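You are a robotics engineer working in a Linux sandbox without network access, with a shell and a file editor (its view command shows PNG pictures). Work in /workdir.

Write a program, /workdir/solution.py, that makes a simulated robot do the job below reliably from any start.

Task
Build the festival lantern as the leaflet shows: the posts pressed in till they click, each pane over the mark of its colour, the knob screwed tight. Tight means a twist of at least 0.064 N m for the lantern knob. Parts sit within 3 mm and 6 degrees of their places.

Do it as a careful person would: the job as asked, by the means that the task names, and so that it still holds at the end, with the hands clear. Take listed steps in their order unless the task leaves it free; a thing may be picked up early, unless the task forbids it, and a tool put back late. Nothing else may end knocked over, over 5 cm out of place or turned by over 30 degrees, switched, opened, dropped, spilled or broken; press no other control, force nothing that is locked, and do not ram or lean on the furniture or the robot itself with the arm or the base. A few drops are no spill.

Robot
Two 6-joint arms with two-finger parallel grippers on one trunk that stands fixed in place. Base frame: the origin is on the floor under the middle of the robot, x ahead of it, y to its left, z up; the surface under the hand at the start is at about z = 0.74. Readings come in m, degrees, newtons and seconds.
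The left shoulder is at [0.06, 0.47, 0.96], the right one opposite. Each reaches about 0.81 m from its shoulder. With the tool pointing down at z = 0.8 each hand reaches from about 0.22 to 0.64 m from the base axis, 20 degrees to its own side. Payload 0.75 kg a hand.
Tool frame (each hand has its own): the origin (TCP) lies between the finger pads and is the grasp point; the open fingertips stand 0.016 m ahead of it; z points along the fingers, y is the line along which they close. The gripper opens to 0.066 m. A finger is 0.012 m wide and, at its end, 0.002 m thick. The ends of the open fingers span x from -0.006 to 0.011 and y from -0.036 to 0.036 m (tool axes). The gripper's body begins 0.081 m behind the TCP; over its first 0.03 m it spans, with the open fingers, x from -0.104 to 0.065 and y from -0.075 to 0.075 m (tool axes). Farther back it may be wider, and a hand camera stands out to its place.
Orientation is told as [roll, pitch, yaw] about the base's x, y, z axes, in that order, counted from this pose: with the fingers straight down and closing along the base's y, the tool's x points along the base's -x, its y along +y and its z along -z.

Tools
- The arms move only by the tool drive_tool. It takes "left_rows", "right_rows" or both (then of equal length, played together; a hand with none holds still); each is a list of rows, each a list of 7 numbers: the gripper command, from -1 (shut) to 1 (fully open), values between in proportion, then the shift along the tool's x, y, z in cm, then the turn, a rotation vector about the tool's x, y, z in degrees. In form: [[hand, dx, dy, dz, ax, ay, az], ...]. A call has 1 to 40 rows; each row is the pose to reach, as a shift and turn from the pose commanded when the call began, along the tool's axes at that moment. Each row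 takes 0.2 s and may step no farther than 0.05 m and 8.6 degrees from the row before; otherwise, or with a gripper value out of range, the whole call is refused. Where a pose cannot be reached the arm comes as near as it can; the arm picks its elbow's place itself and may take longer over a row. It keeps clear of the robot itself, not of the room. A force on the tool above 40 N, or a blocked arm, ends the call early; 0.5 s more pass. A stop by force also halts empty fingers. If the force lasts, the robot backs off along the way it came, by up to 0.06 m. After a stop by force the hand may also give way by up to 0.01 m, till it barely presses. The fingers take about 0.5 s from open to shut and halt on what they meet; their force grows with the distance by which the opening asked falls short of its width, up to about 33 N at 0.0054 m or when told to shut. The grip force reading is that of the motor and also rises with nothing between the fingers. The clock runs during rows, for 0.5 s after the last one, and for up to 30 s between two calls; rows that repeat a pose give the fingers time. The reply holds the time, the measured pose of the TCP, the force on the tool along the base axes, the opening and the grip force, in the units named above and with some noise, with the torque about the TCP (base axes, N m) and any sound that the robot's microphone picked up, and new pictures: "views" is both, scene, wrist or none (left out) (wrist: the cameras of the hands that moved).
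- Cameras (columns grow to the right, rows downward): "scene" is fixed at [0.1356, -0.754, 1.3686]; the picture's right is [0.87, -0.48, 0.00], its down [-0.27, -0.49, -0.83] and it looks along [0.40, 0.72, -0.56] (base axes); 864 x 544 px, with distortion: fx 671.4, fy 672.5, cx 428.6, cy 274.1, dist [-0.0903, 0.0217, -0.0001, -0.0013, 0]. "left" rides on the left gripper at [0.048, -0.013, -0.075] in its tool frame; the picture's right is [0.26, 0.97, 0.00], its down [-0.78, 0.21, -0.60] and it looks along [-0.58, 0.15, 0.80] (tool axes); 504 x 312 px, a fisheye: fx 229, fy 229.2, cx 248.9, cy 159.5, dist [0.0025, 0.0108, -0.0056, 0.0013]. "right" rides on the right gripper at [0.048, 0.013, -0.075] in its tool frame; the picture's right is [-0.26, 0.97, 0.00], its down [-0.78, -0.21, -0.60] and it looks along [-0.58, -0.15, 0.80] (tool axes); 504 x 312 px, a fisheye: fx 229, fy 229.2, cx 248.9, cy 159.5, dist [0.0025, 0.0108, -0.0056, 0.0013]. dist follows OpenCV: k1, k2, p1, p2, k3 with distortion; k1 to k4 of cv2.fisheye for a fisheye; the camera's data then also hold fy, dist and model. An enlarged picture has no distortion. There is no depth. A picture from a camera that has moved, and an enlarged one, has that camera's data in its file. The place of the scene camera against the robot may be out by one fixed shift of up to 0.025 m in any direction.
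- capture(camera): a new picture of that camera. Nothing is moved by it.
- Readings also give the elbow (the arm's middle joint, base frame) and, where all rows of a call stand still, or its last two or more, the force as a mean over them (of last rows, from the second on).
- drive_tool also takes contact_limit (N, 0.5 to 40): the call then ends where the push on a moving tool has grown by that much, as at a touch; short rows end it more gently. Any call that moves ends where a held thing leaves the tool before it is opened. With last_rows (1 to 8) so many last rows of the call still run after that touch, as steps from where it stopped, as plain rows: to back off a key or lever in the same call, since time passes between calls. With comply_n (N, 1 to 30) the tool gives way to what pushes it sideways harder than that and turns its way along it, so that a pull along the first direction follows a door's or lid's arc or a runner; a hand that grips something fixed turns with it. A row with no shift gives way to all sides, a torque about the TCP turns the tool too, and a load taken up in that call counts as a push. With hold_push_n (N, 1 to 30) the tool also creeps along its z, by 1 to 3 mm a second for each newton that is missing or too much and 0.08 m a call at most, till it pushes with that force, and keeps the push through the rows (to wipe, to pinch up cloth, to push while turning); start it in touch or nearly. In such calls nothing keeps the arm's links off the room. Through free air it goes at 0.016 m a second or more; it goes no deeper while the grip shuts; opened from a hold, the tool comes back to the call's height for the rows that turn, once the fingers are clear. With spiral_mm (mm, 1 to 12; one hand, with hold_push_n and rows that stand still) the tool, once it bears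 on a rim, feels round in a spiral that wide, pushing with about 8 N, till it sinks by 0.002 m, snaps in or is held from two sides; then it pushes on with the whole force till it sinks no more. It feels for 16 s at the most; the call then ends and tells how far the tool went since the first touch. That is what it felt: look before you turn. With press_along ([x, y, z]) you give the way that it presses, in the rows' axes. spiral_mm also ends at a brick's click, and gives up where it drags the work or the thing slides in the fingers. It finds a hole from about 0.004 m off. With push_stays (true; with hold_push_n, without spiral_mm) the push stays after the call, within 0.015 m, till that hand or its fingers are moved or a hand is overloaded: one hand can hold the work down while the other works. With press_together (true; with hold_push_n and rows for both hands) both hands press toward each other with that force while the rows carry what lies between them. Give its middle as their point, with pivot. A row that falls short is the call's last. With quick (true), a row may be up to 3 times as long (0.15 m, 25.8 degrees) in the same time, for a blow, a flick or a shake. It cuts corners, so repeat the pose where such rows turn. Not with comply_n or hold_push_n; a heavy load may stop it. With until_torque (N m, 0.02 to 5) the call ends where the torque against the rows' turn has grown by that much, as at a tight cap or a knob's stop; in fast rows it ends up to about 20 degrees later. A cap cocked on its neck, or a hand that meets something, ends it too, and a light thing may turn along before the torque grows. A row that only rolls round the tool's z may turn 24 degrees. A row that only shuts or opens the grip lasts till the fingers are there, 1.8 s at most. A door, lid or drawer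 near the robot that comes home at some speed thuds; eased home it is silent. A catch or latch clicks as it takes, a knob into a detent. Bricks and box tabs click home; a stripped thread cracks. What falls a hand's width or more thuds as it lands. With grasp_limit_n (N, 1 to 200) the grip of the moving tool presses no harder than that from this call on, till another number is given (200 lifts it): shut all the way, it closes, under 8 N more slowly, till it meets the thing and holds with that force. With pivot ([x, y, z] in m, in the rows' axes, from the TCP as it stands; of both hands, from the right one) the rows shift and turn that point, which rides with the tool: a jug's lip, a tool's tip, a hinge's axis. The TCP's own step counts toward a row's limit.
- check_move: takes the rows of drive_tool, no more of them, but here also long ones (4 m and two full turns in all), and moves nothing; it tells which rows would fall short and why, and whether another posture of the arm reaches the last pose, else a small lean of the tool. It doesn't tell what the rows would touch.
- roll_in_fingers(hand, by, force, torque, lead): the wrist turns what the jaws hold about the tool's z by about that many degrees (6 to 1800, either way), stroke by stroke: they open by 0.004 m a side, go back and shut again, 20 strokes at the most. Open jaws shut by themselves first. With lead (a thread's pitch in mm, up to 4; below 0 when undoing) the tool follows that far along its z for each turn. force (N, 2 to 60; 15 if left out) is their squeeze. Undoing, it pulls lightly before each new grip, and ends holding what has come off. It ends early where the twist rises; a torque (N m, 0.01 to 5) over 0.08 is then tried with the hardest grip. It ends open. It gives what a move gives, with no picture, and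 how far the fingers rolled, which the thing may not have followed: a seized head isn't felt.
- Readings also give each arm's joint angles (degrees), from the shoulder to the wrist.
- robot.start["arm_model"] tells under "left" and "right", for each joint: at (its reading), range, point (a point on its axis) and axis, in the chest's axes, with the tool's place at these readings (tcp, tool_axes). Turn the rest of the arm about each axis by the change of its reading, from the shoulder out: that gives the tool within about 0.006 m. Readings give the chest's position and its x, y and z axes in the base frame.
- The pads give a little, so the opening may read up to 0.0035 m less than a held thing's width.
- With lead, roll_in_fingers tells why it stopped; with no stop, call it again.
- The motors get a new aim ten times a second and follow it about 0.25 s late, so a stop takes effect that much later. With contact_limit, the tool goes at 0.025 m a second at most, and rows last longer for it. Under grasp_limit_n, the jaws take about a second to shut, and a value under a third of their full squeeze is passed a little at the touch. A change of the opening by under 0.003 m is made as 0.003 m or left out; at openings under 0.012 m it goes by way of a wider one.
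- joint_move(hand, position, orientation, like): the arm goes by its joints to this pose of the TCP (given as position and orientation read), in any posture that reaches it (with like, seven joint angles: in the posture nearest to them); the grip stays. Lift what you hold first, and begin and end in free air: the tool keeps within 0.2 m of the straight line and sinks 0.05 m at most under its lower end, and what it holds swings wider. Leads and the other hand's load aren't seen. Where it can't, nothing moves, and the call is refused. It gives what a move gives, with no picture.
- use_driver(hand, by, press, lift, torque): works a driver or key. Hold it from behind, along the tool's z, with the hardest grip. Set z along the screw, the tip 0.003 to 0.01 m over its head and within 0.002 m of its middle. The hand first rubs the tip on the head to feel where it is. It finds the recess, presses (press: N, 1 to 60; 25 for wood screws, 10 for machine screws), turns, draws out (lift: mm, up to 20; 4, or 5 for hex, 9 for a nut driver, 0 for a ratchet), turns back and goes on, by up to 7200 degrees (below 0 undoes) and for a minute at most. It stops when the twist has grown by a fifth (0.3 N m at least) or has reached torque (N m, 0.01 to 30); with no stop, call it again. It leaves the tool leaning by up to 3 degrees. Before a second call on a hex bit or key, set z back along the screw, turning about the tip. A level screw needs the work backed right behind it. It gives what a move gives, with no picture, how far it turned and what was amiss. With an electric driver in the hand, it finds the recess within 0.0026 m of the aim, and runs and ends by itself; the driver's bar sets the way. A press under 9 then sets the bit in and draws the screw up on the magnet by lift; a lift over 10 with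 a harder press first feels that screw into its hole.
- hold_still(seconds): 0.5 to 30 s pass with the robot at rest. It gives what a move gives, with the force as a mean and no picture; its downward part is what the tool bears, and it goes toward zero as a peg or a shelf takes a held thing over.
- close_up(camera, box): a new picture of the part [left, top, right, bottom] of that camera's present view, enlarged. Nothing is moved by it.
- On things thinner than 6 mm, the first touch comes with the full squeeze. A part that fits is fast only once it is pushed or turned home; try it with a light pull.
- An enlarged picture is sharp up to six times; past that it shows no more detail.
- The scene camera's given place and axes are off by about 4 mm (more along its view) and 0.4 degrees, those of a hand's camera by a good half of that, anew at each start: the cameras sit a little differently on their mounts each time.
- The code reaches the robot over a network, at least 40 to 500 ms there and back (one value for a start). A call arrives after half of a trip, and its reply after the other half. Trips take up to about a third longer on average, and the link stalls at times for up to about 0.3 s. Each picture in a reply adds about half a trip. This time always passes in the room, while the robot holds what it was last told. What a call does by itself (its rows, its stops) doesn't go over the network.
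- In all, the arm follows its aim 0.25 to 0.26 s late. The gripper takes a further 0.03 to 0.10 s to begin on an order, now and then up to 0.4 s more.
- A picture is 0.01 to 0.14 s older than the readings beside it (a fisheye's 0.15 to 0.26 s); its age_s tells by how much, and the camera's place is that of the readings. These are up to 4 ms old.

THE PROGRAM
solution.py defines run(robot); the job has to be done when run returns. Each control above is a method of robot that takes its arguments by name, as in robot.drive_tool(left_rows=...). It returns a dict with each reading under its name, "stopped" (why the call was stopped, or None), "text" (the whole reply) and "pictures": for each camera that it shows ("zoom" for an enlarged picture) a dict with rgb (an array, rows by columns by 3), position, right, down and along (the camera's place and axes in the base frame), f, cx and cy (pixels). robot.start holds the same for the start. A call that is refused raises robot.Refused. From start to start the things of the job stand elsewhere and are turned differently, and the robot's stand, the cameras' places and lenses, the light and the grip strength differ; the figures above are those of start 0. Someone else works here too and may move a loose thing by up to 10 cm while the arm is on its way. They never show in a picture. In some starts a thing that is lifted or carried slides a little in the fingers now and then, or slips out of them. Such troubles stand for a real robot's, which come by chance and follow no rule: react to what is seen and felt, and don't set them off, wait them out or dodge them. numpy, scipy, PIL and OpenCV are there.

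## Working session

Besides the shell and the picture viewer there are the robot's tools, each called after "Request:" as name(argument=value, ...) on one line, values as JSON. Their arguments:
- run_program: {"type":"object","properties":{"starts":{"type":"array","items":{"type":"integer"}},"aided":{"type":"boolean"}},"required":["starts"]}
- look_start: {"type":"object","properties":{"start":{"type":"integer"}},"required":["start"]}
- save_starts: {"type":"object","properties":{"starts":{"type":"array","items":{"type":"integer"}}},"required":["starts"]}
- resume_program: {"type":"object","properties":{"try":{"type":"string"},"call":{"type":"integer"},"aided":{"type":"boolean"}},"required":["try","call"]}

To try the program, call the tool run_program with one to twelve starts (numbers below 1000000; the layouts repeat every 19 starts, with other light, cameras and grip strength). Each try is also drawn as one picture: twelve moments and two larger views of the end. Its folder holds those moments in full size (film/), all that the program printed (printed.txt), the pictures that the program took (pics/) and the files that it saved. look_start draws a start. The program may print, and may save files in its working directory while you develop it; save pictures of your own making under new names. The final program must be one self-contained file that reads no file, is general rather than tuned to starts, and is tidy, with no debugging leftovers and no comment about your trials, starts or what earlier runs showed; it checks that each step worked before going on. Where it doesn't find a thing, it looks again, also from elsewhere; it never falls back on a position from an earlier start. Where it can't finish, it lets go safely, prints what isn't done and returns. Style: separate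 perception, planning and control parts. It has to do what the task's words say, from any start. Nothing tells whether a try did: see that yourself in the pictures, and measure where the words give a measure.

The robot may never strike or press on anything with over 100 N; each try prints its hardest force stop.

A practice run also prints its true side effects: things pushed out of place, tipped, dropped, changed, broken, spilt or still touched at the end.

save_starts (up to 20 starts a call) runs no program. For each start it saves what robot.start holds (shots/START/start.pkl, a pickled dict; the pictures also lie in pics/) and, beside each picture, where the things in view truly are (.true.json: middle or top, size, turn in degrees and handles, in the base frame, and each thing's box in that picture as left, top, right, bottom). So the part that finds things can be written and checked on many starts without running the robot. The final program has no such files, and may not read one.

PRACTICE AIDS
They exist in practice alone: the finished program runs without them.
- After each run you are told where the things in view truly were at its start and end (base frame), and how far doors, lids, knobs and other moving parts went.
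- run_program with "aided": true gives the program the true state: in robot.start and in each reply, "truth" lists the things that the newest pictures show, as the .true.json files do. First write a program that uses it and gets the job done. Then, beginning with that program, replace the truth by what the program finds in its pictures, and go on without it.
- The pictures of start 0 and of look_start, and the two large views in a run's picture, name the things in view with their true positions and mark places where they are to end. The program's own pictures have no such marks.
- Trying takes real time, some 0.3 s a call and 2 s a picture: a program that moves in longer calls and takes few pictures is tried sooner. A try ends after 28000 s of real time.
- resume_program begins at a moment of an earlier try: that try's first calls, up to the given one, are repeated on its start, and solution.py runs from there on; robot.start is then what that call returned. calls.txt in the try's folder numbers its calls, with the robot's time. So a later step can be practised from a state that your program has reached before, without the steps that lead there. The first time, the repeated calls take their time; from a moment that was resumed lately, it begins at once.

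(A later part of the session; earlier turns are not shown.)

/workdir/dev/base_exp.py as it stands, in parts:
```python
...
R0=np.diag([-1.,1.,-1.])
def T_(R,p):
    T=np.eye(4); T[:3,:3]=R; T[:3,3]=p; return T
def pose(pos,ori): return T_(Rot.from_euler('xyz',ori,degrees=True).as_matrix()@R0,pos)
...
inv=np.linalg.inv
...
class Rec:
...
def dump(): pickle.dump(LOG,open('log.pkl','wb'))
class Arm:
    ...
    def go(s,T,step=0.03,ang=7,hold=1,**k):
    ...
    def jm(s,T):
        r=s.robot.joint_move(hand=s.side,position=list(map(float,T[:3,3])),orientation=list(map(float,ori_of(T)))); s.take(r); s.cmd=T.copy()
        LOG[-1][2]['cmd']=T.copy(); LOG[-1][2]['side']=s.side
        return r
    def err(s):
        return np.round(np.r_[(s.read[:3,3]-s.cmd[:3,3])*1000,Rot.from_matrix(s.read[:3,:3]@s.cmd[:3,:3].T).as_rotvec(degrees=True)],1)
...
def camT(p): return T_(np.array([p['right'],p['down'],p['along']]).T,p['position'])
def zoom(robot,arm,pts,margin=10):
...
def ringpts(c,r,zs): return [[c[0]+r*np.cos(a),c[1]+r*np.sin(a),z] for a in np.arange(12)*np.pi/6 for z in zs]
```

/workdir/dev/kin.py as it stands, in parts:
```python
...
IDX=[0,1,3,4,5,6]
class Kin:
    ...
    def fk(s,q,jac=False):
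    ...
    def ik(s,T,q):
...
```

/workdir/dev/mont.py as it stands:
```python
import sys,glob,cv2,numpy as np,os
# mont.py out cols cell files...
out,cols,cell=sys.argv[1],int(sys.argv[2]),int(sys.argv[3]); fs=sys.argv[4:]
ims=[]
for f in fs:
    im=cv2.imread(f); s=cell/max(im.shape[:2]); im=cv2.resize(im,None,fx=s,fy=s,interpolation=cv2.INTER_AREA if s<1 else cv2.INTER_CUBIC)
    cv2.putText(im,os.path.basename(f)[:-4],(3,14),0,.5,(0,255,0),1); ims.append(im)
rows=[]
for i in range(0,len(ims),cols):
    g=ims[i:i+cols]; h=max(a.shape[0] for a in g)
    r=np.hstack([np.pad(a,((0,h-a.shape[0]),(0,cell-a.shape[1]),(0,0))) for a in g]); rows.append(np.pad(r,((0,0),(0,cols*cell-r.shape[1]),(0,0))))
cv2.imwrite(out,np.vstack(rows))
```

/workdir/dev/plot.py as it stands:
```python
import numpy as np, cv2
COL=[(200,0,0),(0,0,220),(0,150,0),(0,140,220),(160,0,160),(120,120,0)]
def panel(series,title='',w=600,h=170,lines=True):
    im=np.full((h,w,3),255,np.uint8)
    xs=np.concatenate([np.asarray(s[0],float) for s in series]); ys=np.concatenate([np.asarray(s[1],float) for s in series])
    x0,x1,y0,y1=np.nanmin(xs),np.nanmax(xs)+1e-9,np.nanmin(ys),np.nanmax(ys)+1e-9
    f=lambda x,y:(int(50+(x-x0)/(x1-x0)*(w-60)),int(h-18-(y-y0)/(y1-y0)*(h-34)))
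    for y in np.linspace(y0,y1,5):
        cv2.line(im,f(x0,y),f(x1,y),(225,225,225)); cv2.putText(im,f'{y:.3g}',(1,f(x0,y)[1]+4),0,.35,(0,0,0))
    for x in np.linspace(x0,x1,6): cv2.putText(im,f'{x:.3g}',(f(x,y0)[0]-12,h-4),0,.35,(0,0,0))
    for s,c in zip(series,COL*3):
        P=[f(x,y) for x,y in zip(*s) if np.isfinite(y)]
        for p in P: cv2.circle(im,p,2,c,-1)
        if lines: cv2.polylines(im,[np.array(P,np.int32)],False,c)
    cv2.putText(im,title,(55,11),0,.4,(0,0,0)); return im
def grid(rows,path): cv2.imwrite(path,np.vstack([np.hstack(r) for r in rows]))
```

View /workdir/tmp/a.png

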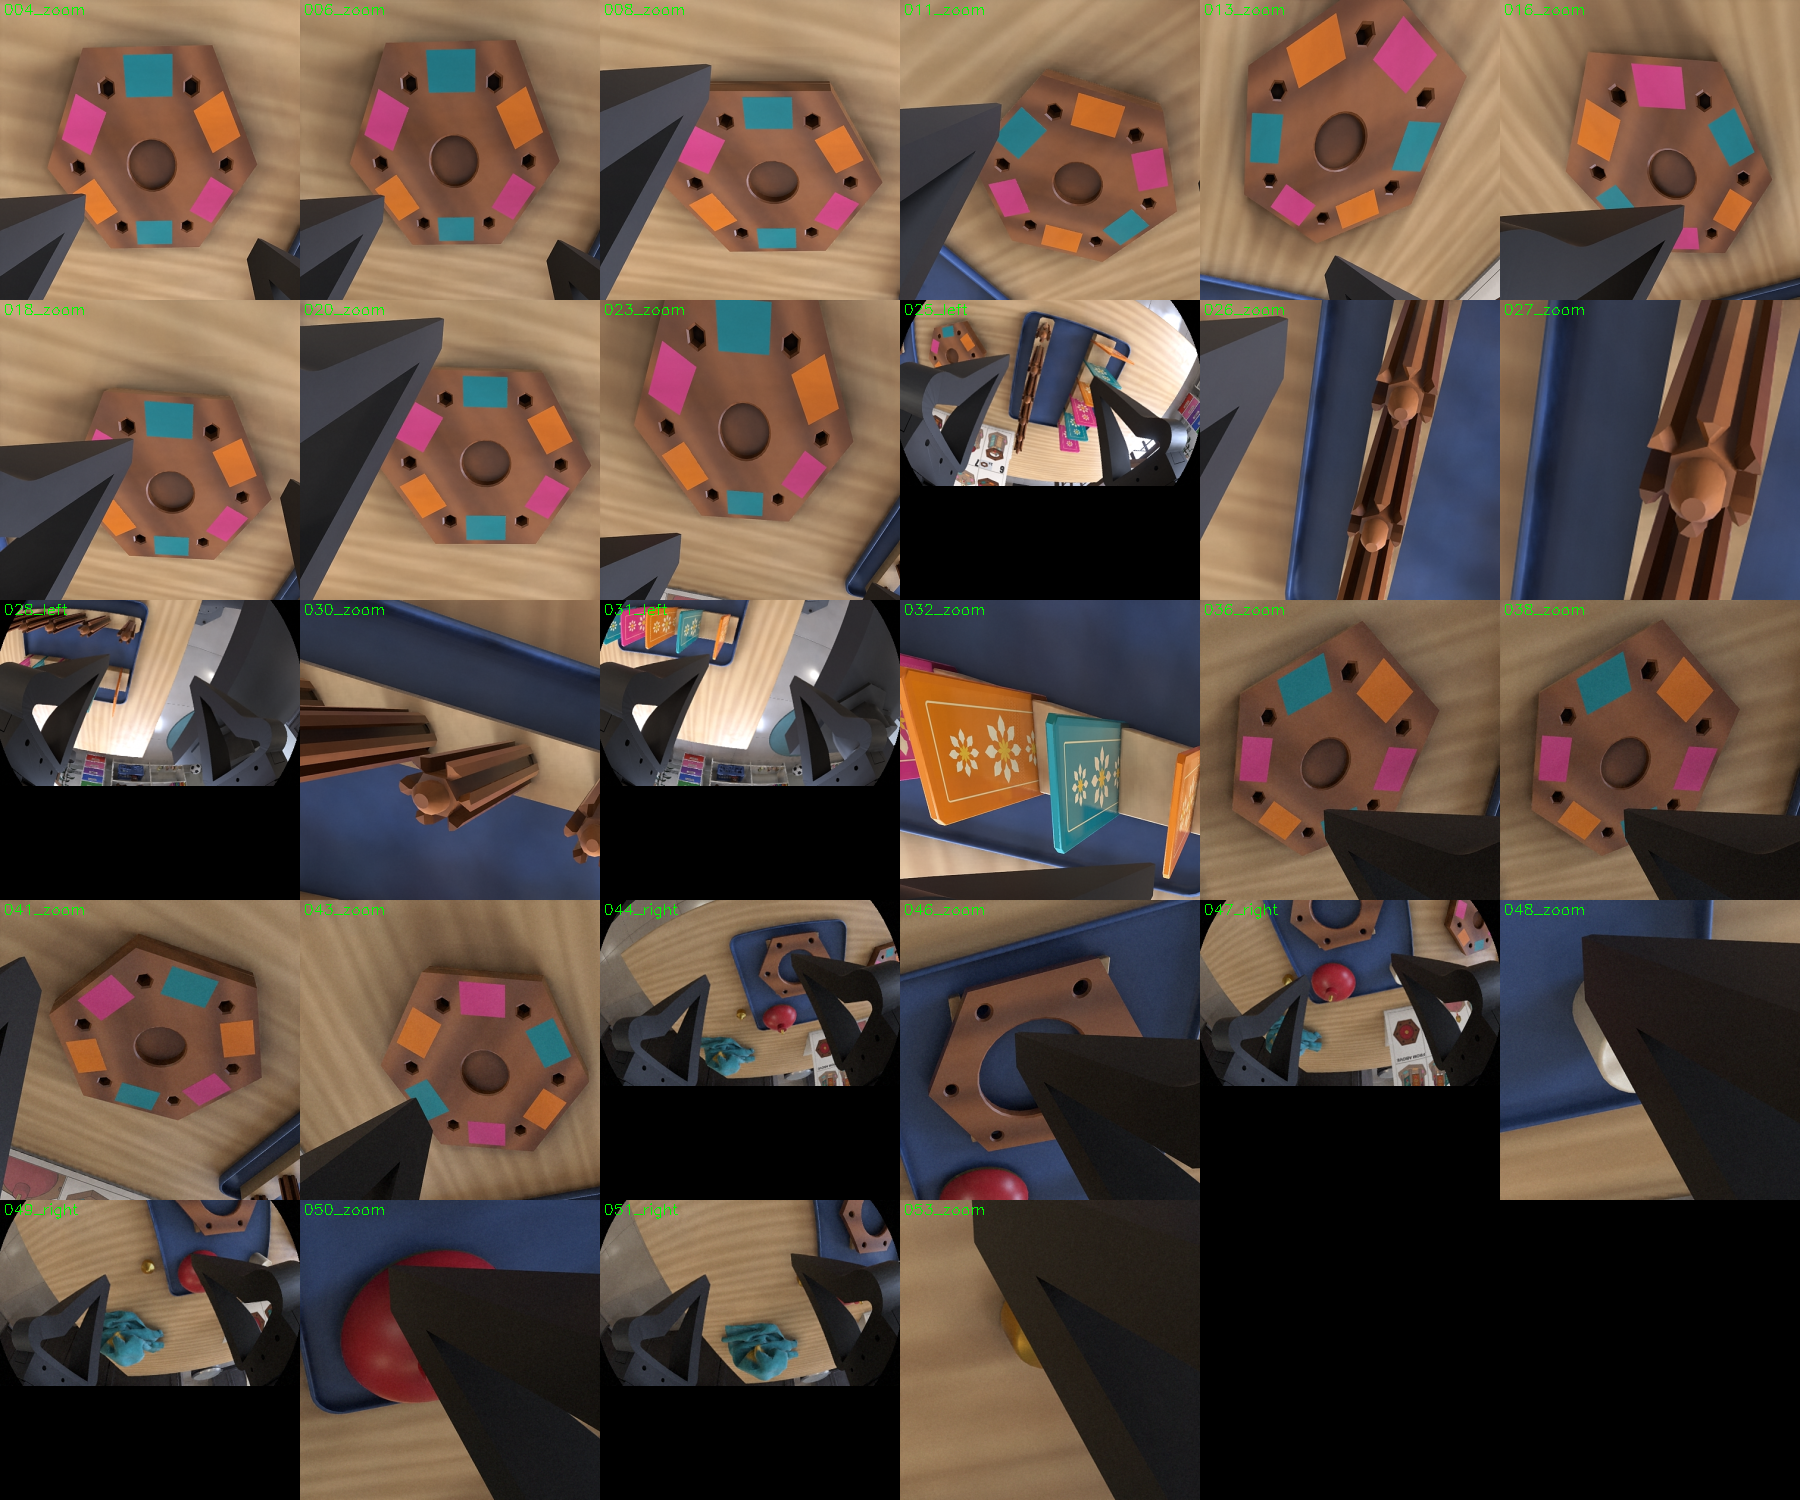

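```bash
cd /workdir/dev && cat > an2.py <<'EOF'
import pickle,sys,json
from base_exp import *
from kin import *
L=pickle.load(open('../runs/004_start0/log.pkl','rb'))
for n,k,r in L[1:8]+L[28:33]:
    if 'side' in r:
        s=r['side']; print(s,r['cmd'][:3,3].round(3),r[s+'_position'],r[s+'_orientation'],r[s+'_joint angles'],r['stopped'],[ (k,v) for k,v in r.items() if 'short' in k or 'note' in k or 'reach' in k])
print(L[4][2]['text'])
K=Kin(L[0][2],'left'); print(np.linalg.norm(np.diff(K.pt,axis=0),axis=1), np.linalg.norm(K.T0[:3,3]-K.pt[4]))
def back(p,uv,z):
    x=cv2.undistortPoints(np.array([[uv]],float),np.array([[p['f'],0,p['cx']],[0,p['fy'],p['cy']],[0,0,1]]),np.array(p['dist']))[0,0]
    d=x[0]*p['right']+x[1]*p['down']+p['along']; return (p['position']+d*(z-p['position'][2])/d[2]).round(3)
p=pickle.load(open('../shots/0/start.pkl','rb'))['pictures']['scene']
for n,uv,z in [('edge',(338,540),.74),('edge',(170,180),.74),('trayR',(335,385),.75),('trayR',(415,515),.75),('trayR',(606,425),.75),('trayR',(507,324),.75),('trayL',(272,264),.75),('trayL',(414,224),.75),('trayL',(237,207),.75),('leaf',(577,338),.74),('leaf',(443,215),.74),('plate',(280,540),.85),('plate',(140,200),.85)]: print(n,back(p,uv,z))
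p=pickle.load(open('../shots/3/start.pkl','rb'))['pictures']['scene']
for z in (.8,.83,.86): print(z,back(p,(1000-864,715-544),z),back(p,(1380-864,1075-544),z))
p=pickle.load(open('../shots/7/start.pkl','rb'))['pictures']['scene']
for z in (.8,.83,.86): print(z,back(p,(1050-864,1082-544),z),back(p,(1585-864,743-544),z))
EOF
python3 an2.py
```

```text
right [ 0.3  -0.35  1.05] [0.2998, -0.3489, 1.0487] [0.4, 0.5, -0.1] [26.4, -16.9, 0.0, 109.9, 0.6, 87.3, 26.4] None []
left [0.466 0.046 0.922] [0.4653, 0.0519, 0.9202] [0.7, 0.1, -0.2] [46.0, 61.6, 0.0, 14.9, -0.4, 104.0, 45.7] None [('left hand out of reach, approached as far as the arm can', 'row 13 (row 13: the arm is stretched; short by 0.006 m and 0.0 degrees)')]
left [0.526 0.046 0.902] [0.4666, 0.0524, 0.921] [0.5, -0.1, -0.1] [45.9, 62.4, 0.0, 13.2, -0.4, 104.7, 45.7] None [('left hand out of reach, approached as far as the arm can', 'row 1 (row 1: the arm is stretched; short by 0.019 m and 0.0 degrees)')]
left [0.406 0.046 0.902] [0.3476, 0.0534, 0.9095] [1.7, 0.5, -0.1] [55.6, 34.5, 0.0, 67.8, -0.5, 79.3, 55.5] None []
left [0.35 0.4  1.  ] [0.2676, 0.4083, 1.0154] [0.1, 0.3, 2.9] [16.5, -26.3, 0.0, 124.0, 0.0, 82.7, 19.3] None []
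right [0.466 0.046 0.922] [0.4332, -0.0327, 0.9502] [0.3, 0.3, 0.0] [49.4, 58.8, 0.0, 14.6, 0.5, 106.6, 49.4] None [('right hand out of reach, approached as far as the arm can', 'row 13 (row 13: the arm is stretched; short by 0.03 m and 0.0 degrees)')]
right [0.526 0.046 0.902] [0.4339, -0.0321, 0.9484] [0.3, 0.3, 0.0] [49.4, 59.6, 0.0, 13.4, 0.5, 107.0, 49.4] None [('right hand out of reach, approached as far as the arm can', 'row 1 (row 1: the arm is stretched; short by 0.019 m and 0.0 degrees)')]
t: 7.2
left_position: [0.4666, 0.0524, 0.921]
left_orientation: [0.5, -0.1, -0.1]
left_force: [-0.8, 1.7, 0.3]
left_ft_torque: [-0.03, 0.02, -0.07]
left_gripper_width: 0.066
left_grasp_force: 0.0
left_joint angles: [45.9, 62.4, 0.0, 13.2, -0.4, 104.7, 45.7]
left_elbow: [0.264, 0.2589, 1.0461]
left hand out of reach, approached as far as the arm can: row 1 (row 1: the arm is stretched; short by 0.019 m and 0.0 degrees)
right_position: [0.2999, -0.3491, 1.0485]
right_orientation: [0.4, 0.5, -0.1]
right_force: [1.7, 0.8, 1.1]
right_ft_torque: [-0.05, 0.03, -0.02]
right_gripper_width: 0.066
right_grasp_force: 0.1
right_joint angles: [26.3, -16.9, 0.0, 109.9, 0.6, 87.2, 26.3]
right_elbow: [0.033, -0.483, 1.264]
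left joints allow a turn about the tool's z of: [220.0, -130.0]
chest position: [-0.0001, -0.0, 0.96]
chest axes: [[1.0, 0.0, 0.0], [0.0, 1.0, 0.0], [0.0, 0.0, 1.0]]
[0.048      0.30584996 0.19995422 0.10006183 0.10471385] 0.19972415978139949
edge [ 0.257 -0.336  0.74 ]
edge [0.276 0.641 0.74 ]
trayR [ 0.343 -0.123  0.75 ]
trayR [ 0.341 -0.354  0.75 ]
trayR [ 0.61  -0.354  0.75 ]
trayR [ 0.617 -0.126  0.75 ]
trayL [0.363 0.2   0.75 ]
trayL [0.635 0.203 0.75 ]
trayL [0.366 0.43  0.75 ]
leaf [ 0.696 -0.194  0.74 ]
leaf [0.709 0.222 0.74 ]
plate [ 0.191 -0.385  0.85 ]
plate [0.191 0.345 0.85 ]
0.8 [0.175 0.561 0.8  ] [ 0.153 -0.281  0.8  ]
0.83 [0.171 0.537 0.83 ] [ 0.15  -0.279  0.83 ]
0.86 [0.167 0.513 0.86 ] [ 0.147 -0.277  0.86 ]
0.8 [0.198 0.415 0.8  ] [ 0.202 -0.628  0.8  ]
0.83 [0.176 0.418 0.83 ] [ 0.181 -0.575  0.83 ]
0.86 [0.154 0.421 0.86 ] [ 0.159 -0.523  0.86 ]
```

```bash
cd /workdir
cd dev && cat > geo1.py <<'EOF'
import json,glob,cv2,numpy as np,sys
from base_exp import *
def load(f):
    p=json.load(open(f[:-4]+'.json')); p['rgb']=cv2.imread(f)[...,::-1].copy(); return p
def topview(p,z,c,half,px=6):
    n=int(2*half*1000*px); g=(np.arange(n)-(n-1)/2)/px/1000
    X,Y=np.meshgrid(g,-g); P=np.stack([c[0]+X,c[1]+Y,np.full_like(X,z)],-1)-p['position']
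    d=P@np.array(p['along']); u=p['cx']+p['f']*(P@np.array(p['right']))/d; v=p['cy']+p['f']*(P@np.array(p['down']))/d
    return cv2.remap(p['rgb'],u.astype('f4'),v.astype('f4'),cv2.INTER_CUBIC)
if __name__=='__main__':
    a=topview(load('../runs/002_start0/pics/004_zoom.png'),.762,(.466,.046),.1,4.5)
    b=topview(load('../runs/002_start0/pics/005_zoom.png'),.763,(.412,-.24),.1,4.5)
    im=np.hstack([a,b])[...,::-1].copy()
    for x in range(0,1800,45): cv2.line(im,(x,0),(x,8),(255,255,255))
    cv2.imwrite('../tmp/a.png',im)
EOF
python3 geo1.py
```

```text
(no output)
```

View /workdir/tmp/a.png

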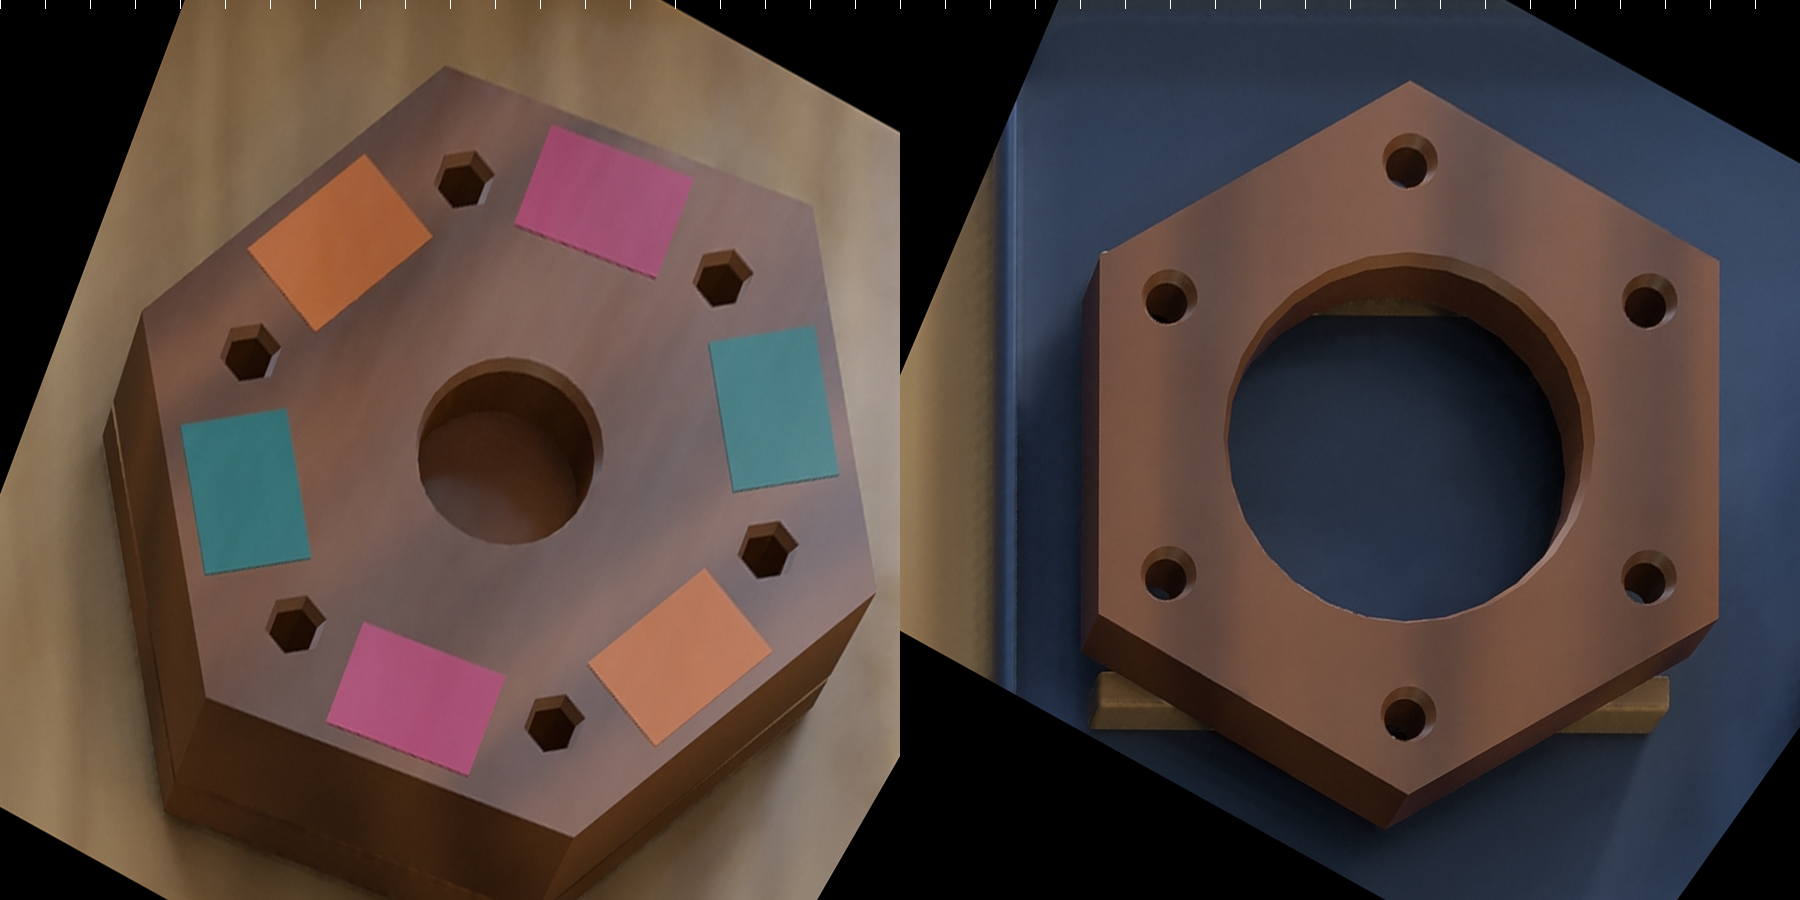

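```bash
cd /workdir/dev && cat > q_base.py <<'EOF'
"""quick base PnP from marks (exploration)"""
import json,glob,cv2,numpy as np,sys
from base_exp import *
from geo1 import load,topview
from scipy.ndimage import map_coordinates
from scipy.optimize import least_squares
def proj(p,P): return np.stack([p['cx']+p['f']*P[...,0]/P[...,2],p['cy']+p['f']*P[...,1]/P[...,2]],-1)
def ap(T,P): return P@T[:3,:3].T+T[:3,3]
def ex(x): return T_(cv2.Rodrigues(np.array(x[3:6],float))[0],x[:3])
def chroma(rgb):
    f=rgb.astype('f4')+8; s=f.sum(-1); r,g,b=(f[...,i]/s for i in range(3))
    return dict(teal=(g+b)/2-r, pink=(r+b)/2-g, orange=np.log(f[...,0]/f[...,2])*0.1+np.log(f[...,0])*0.2)
NAMES=['pink','orange','teal']*2
def edges(g):
    w,d,R,Ro=g; P=[];N=[];C=[]
    for k in range(6):
        a=np.radians(30+60*k); u=np.array([np.cos(a),np.sin(a),0]); v=np.array([-u[1],u[0],0])
        for s in (-1,1):
            for t in np.linspace(-.8,.8,9):
                P.append(u*(R+s*d)+v*t*w); N.append(-s*u); C.append(k%3)
                P.append(u*(R+t*d)+v*s*w); N.append(-s*v); C.append(k%3)
        for t in np.linspace(-.9,.9,18):
            P.append(u*Ro*np.cos(np.pi/6)+v*t*Ro/2); N.append(-u); C.append(3)
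    return np.array(P),np.array(N),np.array(C)
G0=[.017,.012,.060,.088]
def coarse(p):
    ch=chroma(cv2.GaussianBlur(p['rgb'],(0,0),1.5)); B=[]
    for n,th in (('teal',.12),('pink',.1)):
        m=(ch[n]>th)&((p['rgb'][...,1]>.7*p['rgb'][...,2]) if n=='teal' else (p['rgb'][...,2]>1.05*p['rgb'][...,1]))
        k,lab,st,c=cv2.connectedComponentsWithStats(m.astype('u1'))
        for i in range(1,k):
            if st[i,4]>500:
                cn=max(cv2.findContours((lab==i).astype('u1'),0,2)[0],key=len); q=cv2.approxPolyDP(cn,.04*cv2.arcLength(cn,True),True)[:,0]
                if len(q)==4: B.append((n,q.astype(float)))
    return B
def measure(p,T,g,R):
    P,N,C=edges(g); ch=chroma(p['rgb']); chs=[ch['pink'],ch['orange'],ch['teal'],-np.log(p['rgb'][...,1]+8.)*.15]
    uv=proj(p,ap(T,P)); t=proj(p,ap(T,P+1e-4*np.cross(N,[0,0,1])))-uv; n=np.stack([t[:,1],-t[:,0]],1); n/=np.linalg.norm(n,axis=1)[:,None]
    n*=np.sign(((proj(p,ap(T,P+1e-4*N))-uv)*n).sum(1))[:,None]
    s=np.arange(-R,R+.1,.5); S=uv[:,None]+n[:,None]*s[None,:,None]; D=np.zeros(S.shape[:2])
    lin=p['rgb'].astype('f4')
    pr=np.stack([map_coordinates(cv2.GaussianBlur(lin[...,c],(0,0),.8),[S[...,1],S[...,0]],order=1,mode='nearest') for c in range(3)],-1)
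    M=np.linalg.norm(np.gradient(pr,axis=1),axis=2)
    for c in range(4): D[C==c]=np.gradient(map_coordinates(cv2.GaussianBlur(chs[c].astype('f4'),(0,0),1),[S[C==c][...,1],S[C==c][...,0]],order=1,mode='nearest'),axis=1)
    D=np.where(D>0.002,M,0); i=D[:,1:-1].argmax(1)+1; r=np.arange(len(i)); a,b,c=M[r,i-1],M[r,i],M[r,i+1]
    off=s[i]+.25*np.clip((a-c)/(a-2*b+c-1e-9),-1,1); ok=(D[r,i]>1.5)&(S.min((1,2))>1)&(S.max((1,2))<p['rgb'].shape[1]-2)
    return ok,uv+n*off[:,None],n
def solve(p,Tw):
    Tc=inv(camT(p))@Tw; B=coarse(p); K=np.array([[p['f'],0,p['cx']],[0,p['f'],p['cy']],[0,0,1]]); best=None
    def corners(k):
        a=np.radians(30+60*k); u=np.array([np.cos(a),np.sin(a),0]); v=np.array([-u[1],u[0],0]); return np.array([u*(.06+s*.012)+v*t*.017 for s,t in((1,1),(-1,1),(-1,-1),(1,-1))])
    O=[];I=[]
    for n,q in B:
        ks=[k for k in range(6) if NAMES[k]==n]; k=min(ks,key=lambda k:np.linalg.norm(proj(p,ap(Tc,corners(k))).mean(0)-q.mean(0)))
        e=proj(p,ap(Tc,corners(k))); e+=q.mean(0)-e.mean(0); j=[np.linalg.norm(q-x,axis=1).argmin() for x in e]
        if len(set(j))==4: O+=list(corners(k)); I+=list(q[j])
    if len(O)<8: return None
    O=np.array(O);I=np.array(I)
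    x=least_squares(lambda x:(proj(p,ap(Tc@ex(x),O))-I).ravel(),np.zeros(6),loss='cauchy',f_scale=3,x_scale=.01).x; T=Tc@ex(x)
    for R in (8,4,3):
        ok,m,n=measure(p,T,G0,R); P=edges(G0)[0]
        res=least_squares(lambda x:((proj(p,ap(T@ex(x),P))-m)*n).sum(1)[ok],np.zeros(6),loss='cauchy',f_scale=.3,x_scale=.01); T=T@ex(res.x)
    return T,ok,m,n,res.fun
if __name__=='__main__':
    Tw=T_(Rot.from_euler('z',-140,degrees=True).as_matrix(),[.466,.046,.762]); D=[]
    for i in (4,6,8,11,13,16,18,20,23,36,38,41,43):
        p=load(f'../runs/004_start0/pics/{i:03d}_zoom.png'); o=solve(p,Tw)
        if o is None: print(i,'none'); continue
        T,ok,m,n,f=o; Ct=Tw@inv(T); C=camT(p); D.append((p,T,ok,m,n))
        print(i,ok.sum(),np.median(abs(f)).round(2),'cam',C[:3,3].round(3),'dpos',((Ct[:3,3]-C[:3,3])*1e3).round(1),'drot',Rot.from_matrix(Ct[:3,:3]@C[:3,:3].T).as_rotvec(degrees=True).round(2))
    def F(x):
        g=[*x[:3],.088]; P=edges(g)[0]
        return np.concatenate([((proj(p,ap(T@ex(x[3+6*i:9+6*i]),P))-m)*n).sum(1)[ok] for i,(p,T,ok,m,n) in enumerate(D)])
    r=least_squares(F,np.r_[G0[:3],np.zeros(6*len(D))],loss='cauchy',f_scale=.3,x_scale=.01); print(r.x[:3]*1e3,np.median(abs(r.fun)))
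EOF
python3 q_base.py
```

```text
4 280 0.11 cam [0.417 0.039 0.997] dpos [3.7 9.9 0.5] drot [-1.03  3.21 -5.42]
6 283 0.11 cam [0.418 0.039 0.997] dpos [3.7 9.5 4.4] drot [-1.53  2.59 -5.48]
8 283 0.12 cam [0.3   0.039 0.986] dpos [4.8 6.1 5.2] drot [-1.21  3.02 -4.18]
11 283 0.11 cam [0.365 0.136 0.988] dpos [4.5 5.6 3.3] drot [-1.81  2.95 -4.13]
13 276 0.11 cam [0.392 0.049 0.996] dpos [7.7 6.2 1.9] drot [-1.37  3.24 -5.32]
16 245 0.12 cam [0.393 0.011 0.983] dpos [2.8 6.7 3.9] drot [-1.21  3.04 -4.41]
18 242 0.1 cam [0.357 0.045 0.939] dpos [4.2 6.2 4.9] drot [-1.34  2.77 -4.08]
20 269 0.09 cam [0.355 0.046 0.988] dpos [5.2 7.1 6.7] drot [-3.57  2.59 -4.39]
23 262 0.1 cam [0.364 0.044 1.023] dpos [4.4 7.6 2.9] drot [ 0.72  3.09 -3.97]
36 251 0.12 cam [ 0.386 -0.019  1.025] dpos [-1.3  4.  -2.8] drot [-0.92 -2.4  -1.39]
38 246 0.14 cam [ 0.386 -0.018  1.023] dpos [-0.9  4.2 -2.2] drot [-0.94 -2.39 -1.42]
41 278 0.13 cam [ 0.272 -0.056  1.012] dpos [-0.   3.5 -2.4] drot [-0.52 -2.64 -0.34]
43 264 0.12 cam [ 0.36  -0.082  1.082] dpos [-1.9  6.  -0.3] drot [-0.7  -2.56 -1.23]
[17.06783198 12.05621029 60.03054345] 0.08891908000100888
```

```bash
cd /workdir/dev && cat > e3.py <<'EOF'
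def run(robot):
    robot=Rec(robot)
    tr={t['name']:t for t in robot.start['truth']}
    B=np.array(tr['lantern base']['centre'])+[0,0,.011]
    L=Arm(robot,'left'); R=Arm(robot,'right')
    SH={'left':np.array([.06,.47]),'right':np.array([.06,-.47])}
    dl,dr=[np.linalg.norm(B[:2]-SH[s]) for s in SH]
    A,O=(L,R) if dl<dr else (R,L); sg=1 if A is L else -1
    O.go(pose([0.3,-0.45*sg,1.05],[0,0,0]))
    K=Kin(robot.start,A.side); u=(B[:2]-SH[A.side]); u/=np.linalg.norm(u); az=np.degrees(np.arctan2(u[1],u[0])); u=np.r_[u,0]; v=np.array([-u[1],u[0],0])
    def P(r,s,h,yaw=0,tilt=0):
        return T_(Rot.from_euler('ZY',[az+yaw,-tilt],degrees=True).as_matrix()@R0,B+u*r+v*s+[0,0,h])
    def look():
        p=zoom(robot,A,ringpts(B,0.09,[.762]),15)
    def q(): return np.radians(np.array(A.r[A.side+'_joint angles'])[IDX])
    A.go(P(0,0,.2)); T=P(0,0,.15); A.jm(T); c=K.ik(T,q())
    for j in range(6):
        for s in (1,-1):
            d=np.zeros(6); d[j]=np.radians(3.5*s)
            A.go(K.fk(c+d),hold=0); A.go(K.fk(c),hold=2); look()
    for a in [(0,0,.15,90),(0,0,.15,150),(0,0,.15,-90),(0,0,.15,-150),(-.05,0,.15,0,25),(0,0,.13,0,-15),(-.03,0,.15,60,25),(-.03,0,.15,-60,25),(-.1,0,.2,0,10),(0,0.07,.15,0,0),(0,-0.07,.15,0,0),(0,0,.25,0,0),(0,0,.08,0,0)]:
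        if abs(a[3])<100: A.go(P(0,0,.17,a[3]/2),hold=0)
        A.go(P(*a),hold=2); look()
    A.grip=-1
    A.go(P(0,0,.03),hold=3); look()
    for h in [.012,.004,-.002,-.008,-.014,-.02,-.026,-.032,-.04,-.032,-.02,-.008,.004,.02]:
        A.go(P(0,0,h),hold=2); print(h,A.err(),A.r[A.side+'_force'],A.r[A.side+'_joint angles'])
        if h in(-.002,-.02,-.04): look()
    A.go(P(0,0,.1))
    dump()
EOF
sed -i 's/; print(robot.n,box.*$//' base_exp.py
cat base_exp.py kin.py e3.py > ../solution.py
```

```text
(no output)
```

Request:
run_program(starts=[4,1,9], aided=true)

```text
start 4: the program ran to its end; ended at 121 s after 97 calls; force stops 1, the hardest at 42 N; side effects: none; picture: runs/005_start4/film.png
truly, at the start (base frame, m): lantern base middle [0.314, 0.054, 0.751], turned -107.0 degrees; electric candle middle [0.535, -0.259, 0.769], turned 61.0 degrees; pink lantern pane middle [0.364, 0.379, 0.796], turned -94.0 degrees; orange lantern pane middle [0.226, 0.39, 0.796], turned -94.0 degrees; teal lantern pane middle [0.41, 0.376, 0.796], turned -94.0 degrees; pink lantern pane middle [0.456, 0.372, 0.796], turned -94.0 degrees; orange lantern pane middle [0.318, 0.383, 0.796], turned -94.0 degrees; teal lantern pane middle [0.272, 0.386, 0.796], turned -94.0 degrees; lantern crown ring middle [0.262, -0.24, 0.757], turned -90.0 degrees; lantern dome middle [0.398, -0.24, 0.776], turned -90.0 degrees; lantern post middle [0.217, 0.27, 0.81], turned -94.0 degrees; lantern post middle [0.263, 0.266, 0.81], turned -94.0 degrees; lantern post middle [0.309, 0.263, 0.81], turned -94.0 degrees; lantern post middle [0.355, 0.259, 0.81], turned -94.0 degrees; lantern post middle [0.401, 0.256, 0.81], turned -94.0 degrees; lantern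 post middle [0.447, 0.252, 0.81], turned -94.0 degrees
truly, at the end (base frame, m): lantern base middle [0.315, 0.054, 0.751], turned -108.0 degrees; electric candle middle [0.535, -0.259, 0.769], turned 61.0 degrees; pink lantern pane middle [0.364, 0.379, 0.796], turned -94.0 degrees; orange lantern pane middle [0.226, 0.39, 0.796], turned -94.0 degrees; teal lantern pane middle [0.41, 0.376, 0.796], turned -94.0 degrees; pink lantern pane middle [0.456, 0.372, 0.796], turned -94.0 degrees; orange lantern pane middle [0.318, 0.383, 0.796], turned -94.0 degrees; teal lantern pane middle [0.272, 0.386, 0.796], turned -94.0 degrees; lantern crown ring middle [0.262, -0.24, 0.757], turned -90.0 degrees; lantern dome middle [0.398, -0.24, 0.776], turned -90.0 degrees; lantern post middle [0.217, 0.27, 0.81], turned -94.0 degrees; lantern post middle [0.263, 0.266, 0.81], turned -94.0 degrees; lantern post middle [0.309, 0.263, 0.81], turned -94.0 degrees; lantern post middle [0.355, 0.259, 0.81], turned -94.0 degrees; lantern post middle [0.401, 0.256, 0.81], turned -94.0 degrees; lantern post middle [0.447, 0.252, 0.81], turned -94.0 degrees
0.012 [ 58.6 -34.5   1.1 -47.4  17.5 111.4] [-4.5, 6.7, 13.6] [56.5, 37.9, 0.0, 104.6, 35.3, -5.8, 79.0]
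0.004 [ 65.5 -38.5   6.6 -47.9  17.6 111.6] [-4.9, 6.1, 13.5] [56.1, 39.1, 0.0, 102.9, 35.4, -5.8, 78.9]
-0.002 [ 70.  -41.2  10.1 -48.2  17.5 111.6] [-4.9, 8.5, 18.2] [55.9, 40.0, 0.0, 101.7, 35.3, -5.8, 78.8]
-0.008 [ 73.8 -44.4  14.  -48.6  17.4 111.5] [-4.7, 8.1, 19.3] [55.7, 40.9, 0.0, 100.5, 36.0, -5.7, 77.9]
-0.014 [ 79.6 -48.6  17.4 -49.   17.5 111.4] [-1.7, 5.8, 17.7] [55.5, 42.1, 0.0, 98.8, 36.9, -5.7, 76.8]
-0.02 [ 83.6 -52.   21.5 -49.4  17.4 111.2] [-2.3, 6.0, 19.1] [55.4, 43.0, 0.0, 97.6, 37.3, -5.6, 76.2]
-0.026 [ 87.3 -55.7  25.9 -49.8  17.4 111. ] [-2.9, 7.5, 20.8] [55.3, 43.8, 0.0, 96.3, 38.1, -5.6, 75.2]
-0.032 [ 89.6 -57.5  30.8 -49.5  17.9 111.5] [-7.9, 13.3, 29.7] [55.1, 44.3, 0.0, 95.4, 38.8, -4.8, 74.9]
STOP stopped in row 2 (left hand): the force on the tool passed its limit at 42 N (the readings are from after the stop); the commanded pose is now the measured one
-0.04 [0. 0. 0. 0. 0. 0.] [1.3, -0.8, -1.3] [55.0, 44.5, 0.0, 94.9, 37.2, -4.6, 76.5]
-0.032 [ 84.4 -57.7  29.1 -46.5  15.7 104.1] [2.1, -4.2, 1.3] [54.6, 44.1, 0.0, 94.9, 22.5, -1.4, 83.0]
-0.02 [ 79.1 -49.   19.1 -45.5  15.6 104.6] [2.7, -3.8, -2.1] [54.5, 42.6, 0.0, 97.3, 15.1, -1.3, 90.7]
-0.008 [ 72.6 -40.7  12.7 -45.1  15.7 104.7] [2.8, -3.0, -2.8] [54.5, 40.5, 0.0, 100.1, 6.7, -1.6, 99.1]
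0.004 [ 67.8 -34.8   9.4 -45.1  15.8 104.4] [2.6, -2.9, -2.9] [54.5, 38.3, 0.0, 102.4, -0.6, -1.8, 106.3]
0.02 [ 62.3 -25.9   7.1 -45.2  16.1 104.5] [1.5, -2.8, -2.4] [54.3, 35.1, 0.0, 105.5, -6.6, -1.8, 112.2]

start 1: the program ran to its end; ended at 112 s after 97 calls; force stops 6, the hardest at 58 N; side effects: none; picture: runs/005_start1/film.png
truly, at the start (base frame, m): lantern base middle [0.367, 0.059, 0.751], turned 34.0 degrees; electric candle middle [0.48, -0.152, 0.773], turned 18.0 degrees; pink lantern pane middle [0.398, 0.374, 0.796], turned -84.0 degrees; orange lantern pane middle [0.261, 0.36, 0.796], turned -84.0 degrees; teal lantern pane middle [0.444, 0.378, 0.796], turned -84.0 degrees; pink lantern pane middle [0.49, 0.383, 0.796], turned -84.0 degrees; orange lantern pane middle [0.352, 0.369, 0.796], turned -84.0 degrees; teal lantern pane middle [0.307, 0.364, 0.796], turned -84.0 degrees; lantern crown ring middle [0.312, -0.24, 0.757], turned -90.0 degrees; lantern dome middle [0.457, -0.282, 0.777], turned 27.0 degrees; lantern post middle [0.273, 0.241, 0.81], turned -84.0 degrees; lantern post middle [0.318, 0.245, 0.81], turned -84.0 degrees; lantern post middle [0.364, 0.25, 0.81], turned -84.0 degrees; lantern post middle [0.41, 0.254, 0.81], turned -84.0 degrees; lantern post middle [0.456, 0.259, 0.81], turned -84.0 degrees; lantern post middle [0.501, 0.263, 0.81], turned -84.0 degrees
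truly, at the end (base frame, m): lantern base middle [0.367, 0.059, 0.751], turned 34.0 degrees; electric candle middle [0.48, -0.152, 0.773], turned 18.0 degrees; pink lantern pane middle [0.429, 0.352, 0.796], turned -78.0 degrees; orange lantern pane middle [0.294, 0.325, 0.796], turned -78.0 degrees; teal lantern pane middle [0.474, 0.362, 0.796], turned -78.0 degrees; pink lantern pane middle [0.519, 0.371, 0.796], turned -78.0 degrees; orange lantern pane middle [0.384, 0.343, 0.796], turned -78.0 degrees; teal lantern pane middle [0.341, 0.334, 0.796], turned -78.0 degrees; lantern crown ring middle [0.312, -0.24, 0.757], turned -90.0 degrees; lantern dome middle [0.457, -0.282, 0.777], turned 27.0 degrees; lantern post middle [0.319, 0.206, 0.81], turned -78.0 degrees; lantern post middle [0.364, 0.216, 0.81], turned -78.0 degrees; lantern post middle [0.462, 0.181, 0.76], turned 33.0 degrees; lantern post middle [0.471, 0.23, 0.811], turned -72.0 degrees; lantern post middle [0.499, 0.244, 0.811], turned -77.0 degrees; lantern post middle [0.544, 0.253, 0.81], turned -78.0 degrees
STOP stopped in row 6 (left hand): the force on the tool passed its limit at 42 N (the readings are from after the stop); the commanded pose is now the measured one
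0.012 [ 0.  -0.5  4.3 -0.4 -0.5  0.1] [0.3, -0.5, 0.9] [53.4, 44.7, 0.0, 76.0, -0.3, 58.7, 0.4]
0.004 [-0.1 -0.2  4.9 -0.4 -0.5  0.1] [1.0, -0.4, 1.2] [53.4, 45.5, 0.0, 76.1, -0.3, 57.9, 0.4]
-0.002 [-0.1 -0.3  8.5 -0.4 -0.5  0.1] [-2.1, 2.3, 8.2] [53.4, 45.8, 0.0, 76.1, -0.3, 57.6, 0.4]
-0.008 [ 0.3 -0.8 14.4 -0.4 -0.6  0.1] [-5.2, 6.7, 18.3] [53.4, 45.8, 0.0, 76.1, -0.3, 57.4, 0.4]
-0.014 [ 0.4 -0.8 20.3 -0.5 -0.6  0.1] [-10.0, 13.6, 27.0] [53.3, 45.8, 0.0, 76.1, -0.3, 57.4, 0.4]
STOP stopped in row 3 (left hand): the force on the tool passed its limit at 40 N (the readings are from after the stop); the commanded pose is now the measured one
-0.02 [0. 0. 0. 0. 0. 0.] [1.6, -1.0, -0.6] [53.6, 45.8, 0.0, 76.0, -0.3, 57.1, 0.5]
STOP stopped in row 4 (left hand): the force on the tool passed its limit at 40 N (the readings are from after the stop); the commanded pose is now the measured one
-0.026 [0. 0. 0. 0. 0. 0.] [-1.3, 0.4, 4.9] [53.5, 46.2, 0.0, 75.3, -0.1, 56.7, 0.2]
STOP stopped in row 4 (left hand): the force on the tool passed its limit at 45 N (the readings are from after the stop); the commanded pose is now the measured one
-0.032 [0. 0. 0. 0. 0. 0.] [-0.6, 1.2, 5.5] [53.5, 46.2, 0.0, 75.3, -0.1, 56.6, 0.2]
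STOP stopped in row 3 (left hand): the force on the tool passed its limit at 58 N (the readings are from after the stop); the commanded pose is now the measured one
-0.04 [0. 0. 0. 0. 0. 0.] [0.8, -0.8, 1.4] [53.4, 46.1, 0.0, 75.3, 0.0, 56.3, 0.2]
STOP stopped in row 4 (left hand): the force on the tool passed its limit at 45 N (the readings are from after the stop); the commanded pose is now the measured one
-0.032 [0. 0. 0. 0. 0. 0.] [0.2, 0.8, 5.4] [53.3, 46.3, 0.0, 75.1, 0.2, 56.5, 0.1]
-0.02 [ 4.2 -7.9 26.3 -1.8 -1.1  0.1] [-7.7, 9.5, 26.1] [53.3, 46.4, 0.0, 75.0, 0.3, 56.6, 0.0]
-0.008 [ 4.1 -7.8 14.5 -1.8 -1.1  0.1] [-0.6, 0.2, 14.7] [53.3, 46.3, 0.0, 75.0, 0.3, 56.6, 0.1]
0.004 [ 2.7 -5.9  2.5 -1.3 -0.7  0.1] [3.2, -3.7, 3.8] [53.3, 46.3, 0.0, 75.1, 0.2, 57.2, 0.1]
0.02 [-2.5  1.5 -9.2  0.7  0.6  0. ] [1.9, -1.4, -2.7] [53.3, 45.7, 0.0, 75.2, 0.1, 60.0, 0.1]

start 9: the program ran to its end; ended at 96 s after 97 calls; force stops 0; side effects: none; picture: runs/005_start9/film.png
truly, at the start (base frame, m): lantern base middle [0.282, -0.071, 0.751], turned 20.0 degrees; electric candle middle [0.483, -0.266, 0.769], turned 124.0 degrees; pink lantern pane middle [0.361, 0.22, 0.796], turned -92.0 degrees; orange lantern pane middle [0.223, 0.225, 0.796], turned -92.0 degrees; teal lantern pane middle [0.407, 0.218, 0.796], turned -92.0 degrees; pink lantern pane middle [0.453, 0.216, 0.796], turned -92.0 degrees; orange lantern pane middle [0.315, 0.222, 0.796], turned -92.0 degrees; teal lantern pane middle [0.269, 0.224, 0.796], turned -92.0 degrees; lantern crown ring middle [0.262, -0.39, 0.757], turned -90.0 degrees; lantern dome middle [0.398, -0.39, 0.776], turned -90.0 degrees; lantern post middle [0.218, 0.105, 0.81], turned -92.0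 degrees; lantern post middle [0.264, 0.104, 0.81], turned -92.0 degrees; lantern post middle [0.31, 0.102, 0.81], turned -92.0 degrees; lantern post middle [0.356, 0.1, 0.81], turned -92.0 degrees; lantern post middle [0.402, 0.098, 0.81], turned -92.0 degrees; lantern post middle [0.448, 0.096, 0.81], turned -92.0 degrees
truly, at the end (base frame, m): lantern base middle [0.282, -0.071, 0.751], turned 20.0 degrees; electric candle middle [0.483, -0.266, 0.769], turned 124.0 degrees; pink lantern pane middle [0.361, 0.22, 0.796], turned -92.0 degrees; orange lantern pane middle [0.223, 0.225, 0.796], turned -92.0 degrees; teal lantern pane middle [0.407, 0.218, 0.796], turned -92.0 degrees; pink lantern pane middle [0.453, 0.216, 0.796], turned -92.0 degrees; orange lantern pane middle [0.315, 0.222, 0.796], turned -92.0 degrees; teal lantern pane middle [0.269, 0.224, 0.796], turned -92.0 degrees; lantern crown ring middle [0.262, -0.39, 0.757], turned -90.0 degrees; lantern dome middle [0.398, -0.39, 0.776], turned -90.0 degrees; lantern post middle [0.218, 0.105, 0.81], turned -92.0 degrees; lantern post middle [0.264, 0.104, 0.81], turned -92.0 degrees; lantern post middle [0.31, 0.102, 0.81], turned -92.0 degrees; lantern post middle [0.356, 0.1, 0.81], turned -92.0 degrees; lantern post middle [0.402, 0.098, 0.81], turned -92.0 degrees; lantern post middle [0.448, 0.096, 0.81], turned -92.0 degrees
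0.012 [-10.5  59.9  23.6  -3.3 -42.6 117.3] [-2.1, -1.5, 2.8] [67.8, 29.6, 0.0, 110.6, -53.0, 8.2, -64.3]
0.004 [-10.5  59.9  31.6  -3.3 -42.6 117.3] [-1.1, -1.8, 2.4] [67.8, 29.6, 0.0, 110.6, -53.0, 8.2, -64.3]
-0.002 [-10.5  59.9  37.6  -3.3 -42.6 117.3] [-1.0, -1.5, 1.2] [67.8, 29.6, 0.0, 110.6, -53.0, 8.2, -64.3]
-0.008 [-10.5  59.9  43.6  -3.3 -42.6 117.3] [-1.1, -1.8, 1.8] [67.8, 29.6, 0.0, 110.6, -53.0, 8.2, -64.3]
-0.014 [-10.5  59.9  49.6  -3.3 -42.6 117.3] [-1.2, -1.4, 2.0] [67.8, 29.6, 0.0, 110.6, -53.0, 8.2, -64.3]
-0.02 [-10.5  59.9  55.6  -3.3 -42.6 117.3] [-1.6, -1.7, 2.2] [67.8, 29.6, 0.0, 110.6, -53.0, 8.2, -64.3]
-0.026 [-10.5  59.9  61.6  -3.3 -42.6 117.3] [-0.5, -2.2, 1.6] [67.8, 29.6, 0.0, 110.6, -53.0, 8.2, -64.3]
-0.032 [-10.5  59.9  67.6  -3.3 -42.6 117.3] [-1.1, -2.4, 1.5] [67.8, 29.6, 0.0, 110.6, -53.0, 8.2, -64.3]
-0.04 [-10.5  59.9  75.6  -3.3 -42.6 117.3] [-1.0, -1.8, 1.6] [67.8, 29.6, 0.0, 110.6, -53.0, 8.2, -64.3]
-0.032 [-12.   57.2  65.   -3.1 -41.8 117.4] [1.2, 2.9, -3.8] [67.8, 29.6, 0.0, 111.0, -51.4, 8.2, -65.8]
-0.02 [-14.2  50.9  62.1  -3.2 -41.9 117.2] [1.9, 2.9, -2.7] [67.8, 27.5, 0.0, 112.7, -49.6, 8.5, -67.4]
-0.008 [-18.5  44.6  60.4  -3.1 -42.  117.2] [2.0, 2.3, -2.1] [68.1, 25.1, 0.0, 114.4, -47.0, 9.0, -69.8]
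0.004 [-20.6  39.5  59.   -3.2 -42.  117.1] [0.5, 3.3, -2.3] [68.1, 22.8, 0.0, 115.7, -42.8, 9.8, -74.1]
0.02 [-27.5  32.3  56.5  -3.1 -42.  117.2] [1.9, 2.7, -2.2] [68.6, 19.7, 0.0, 117.5, -39.4, 11.0, -77.1]
```

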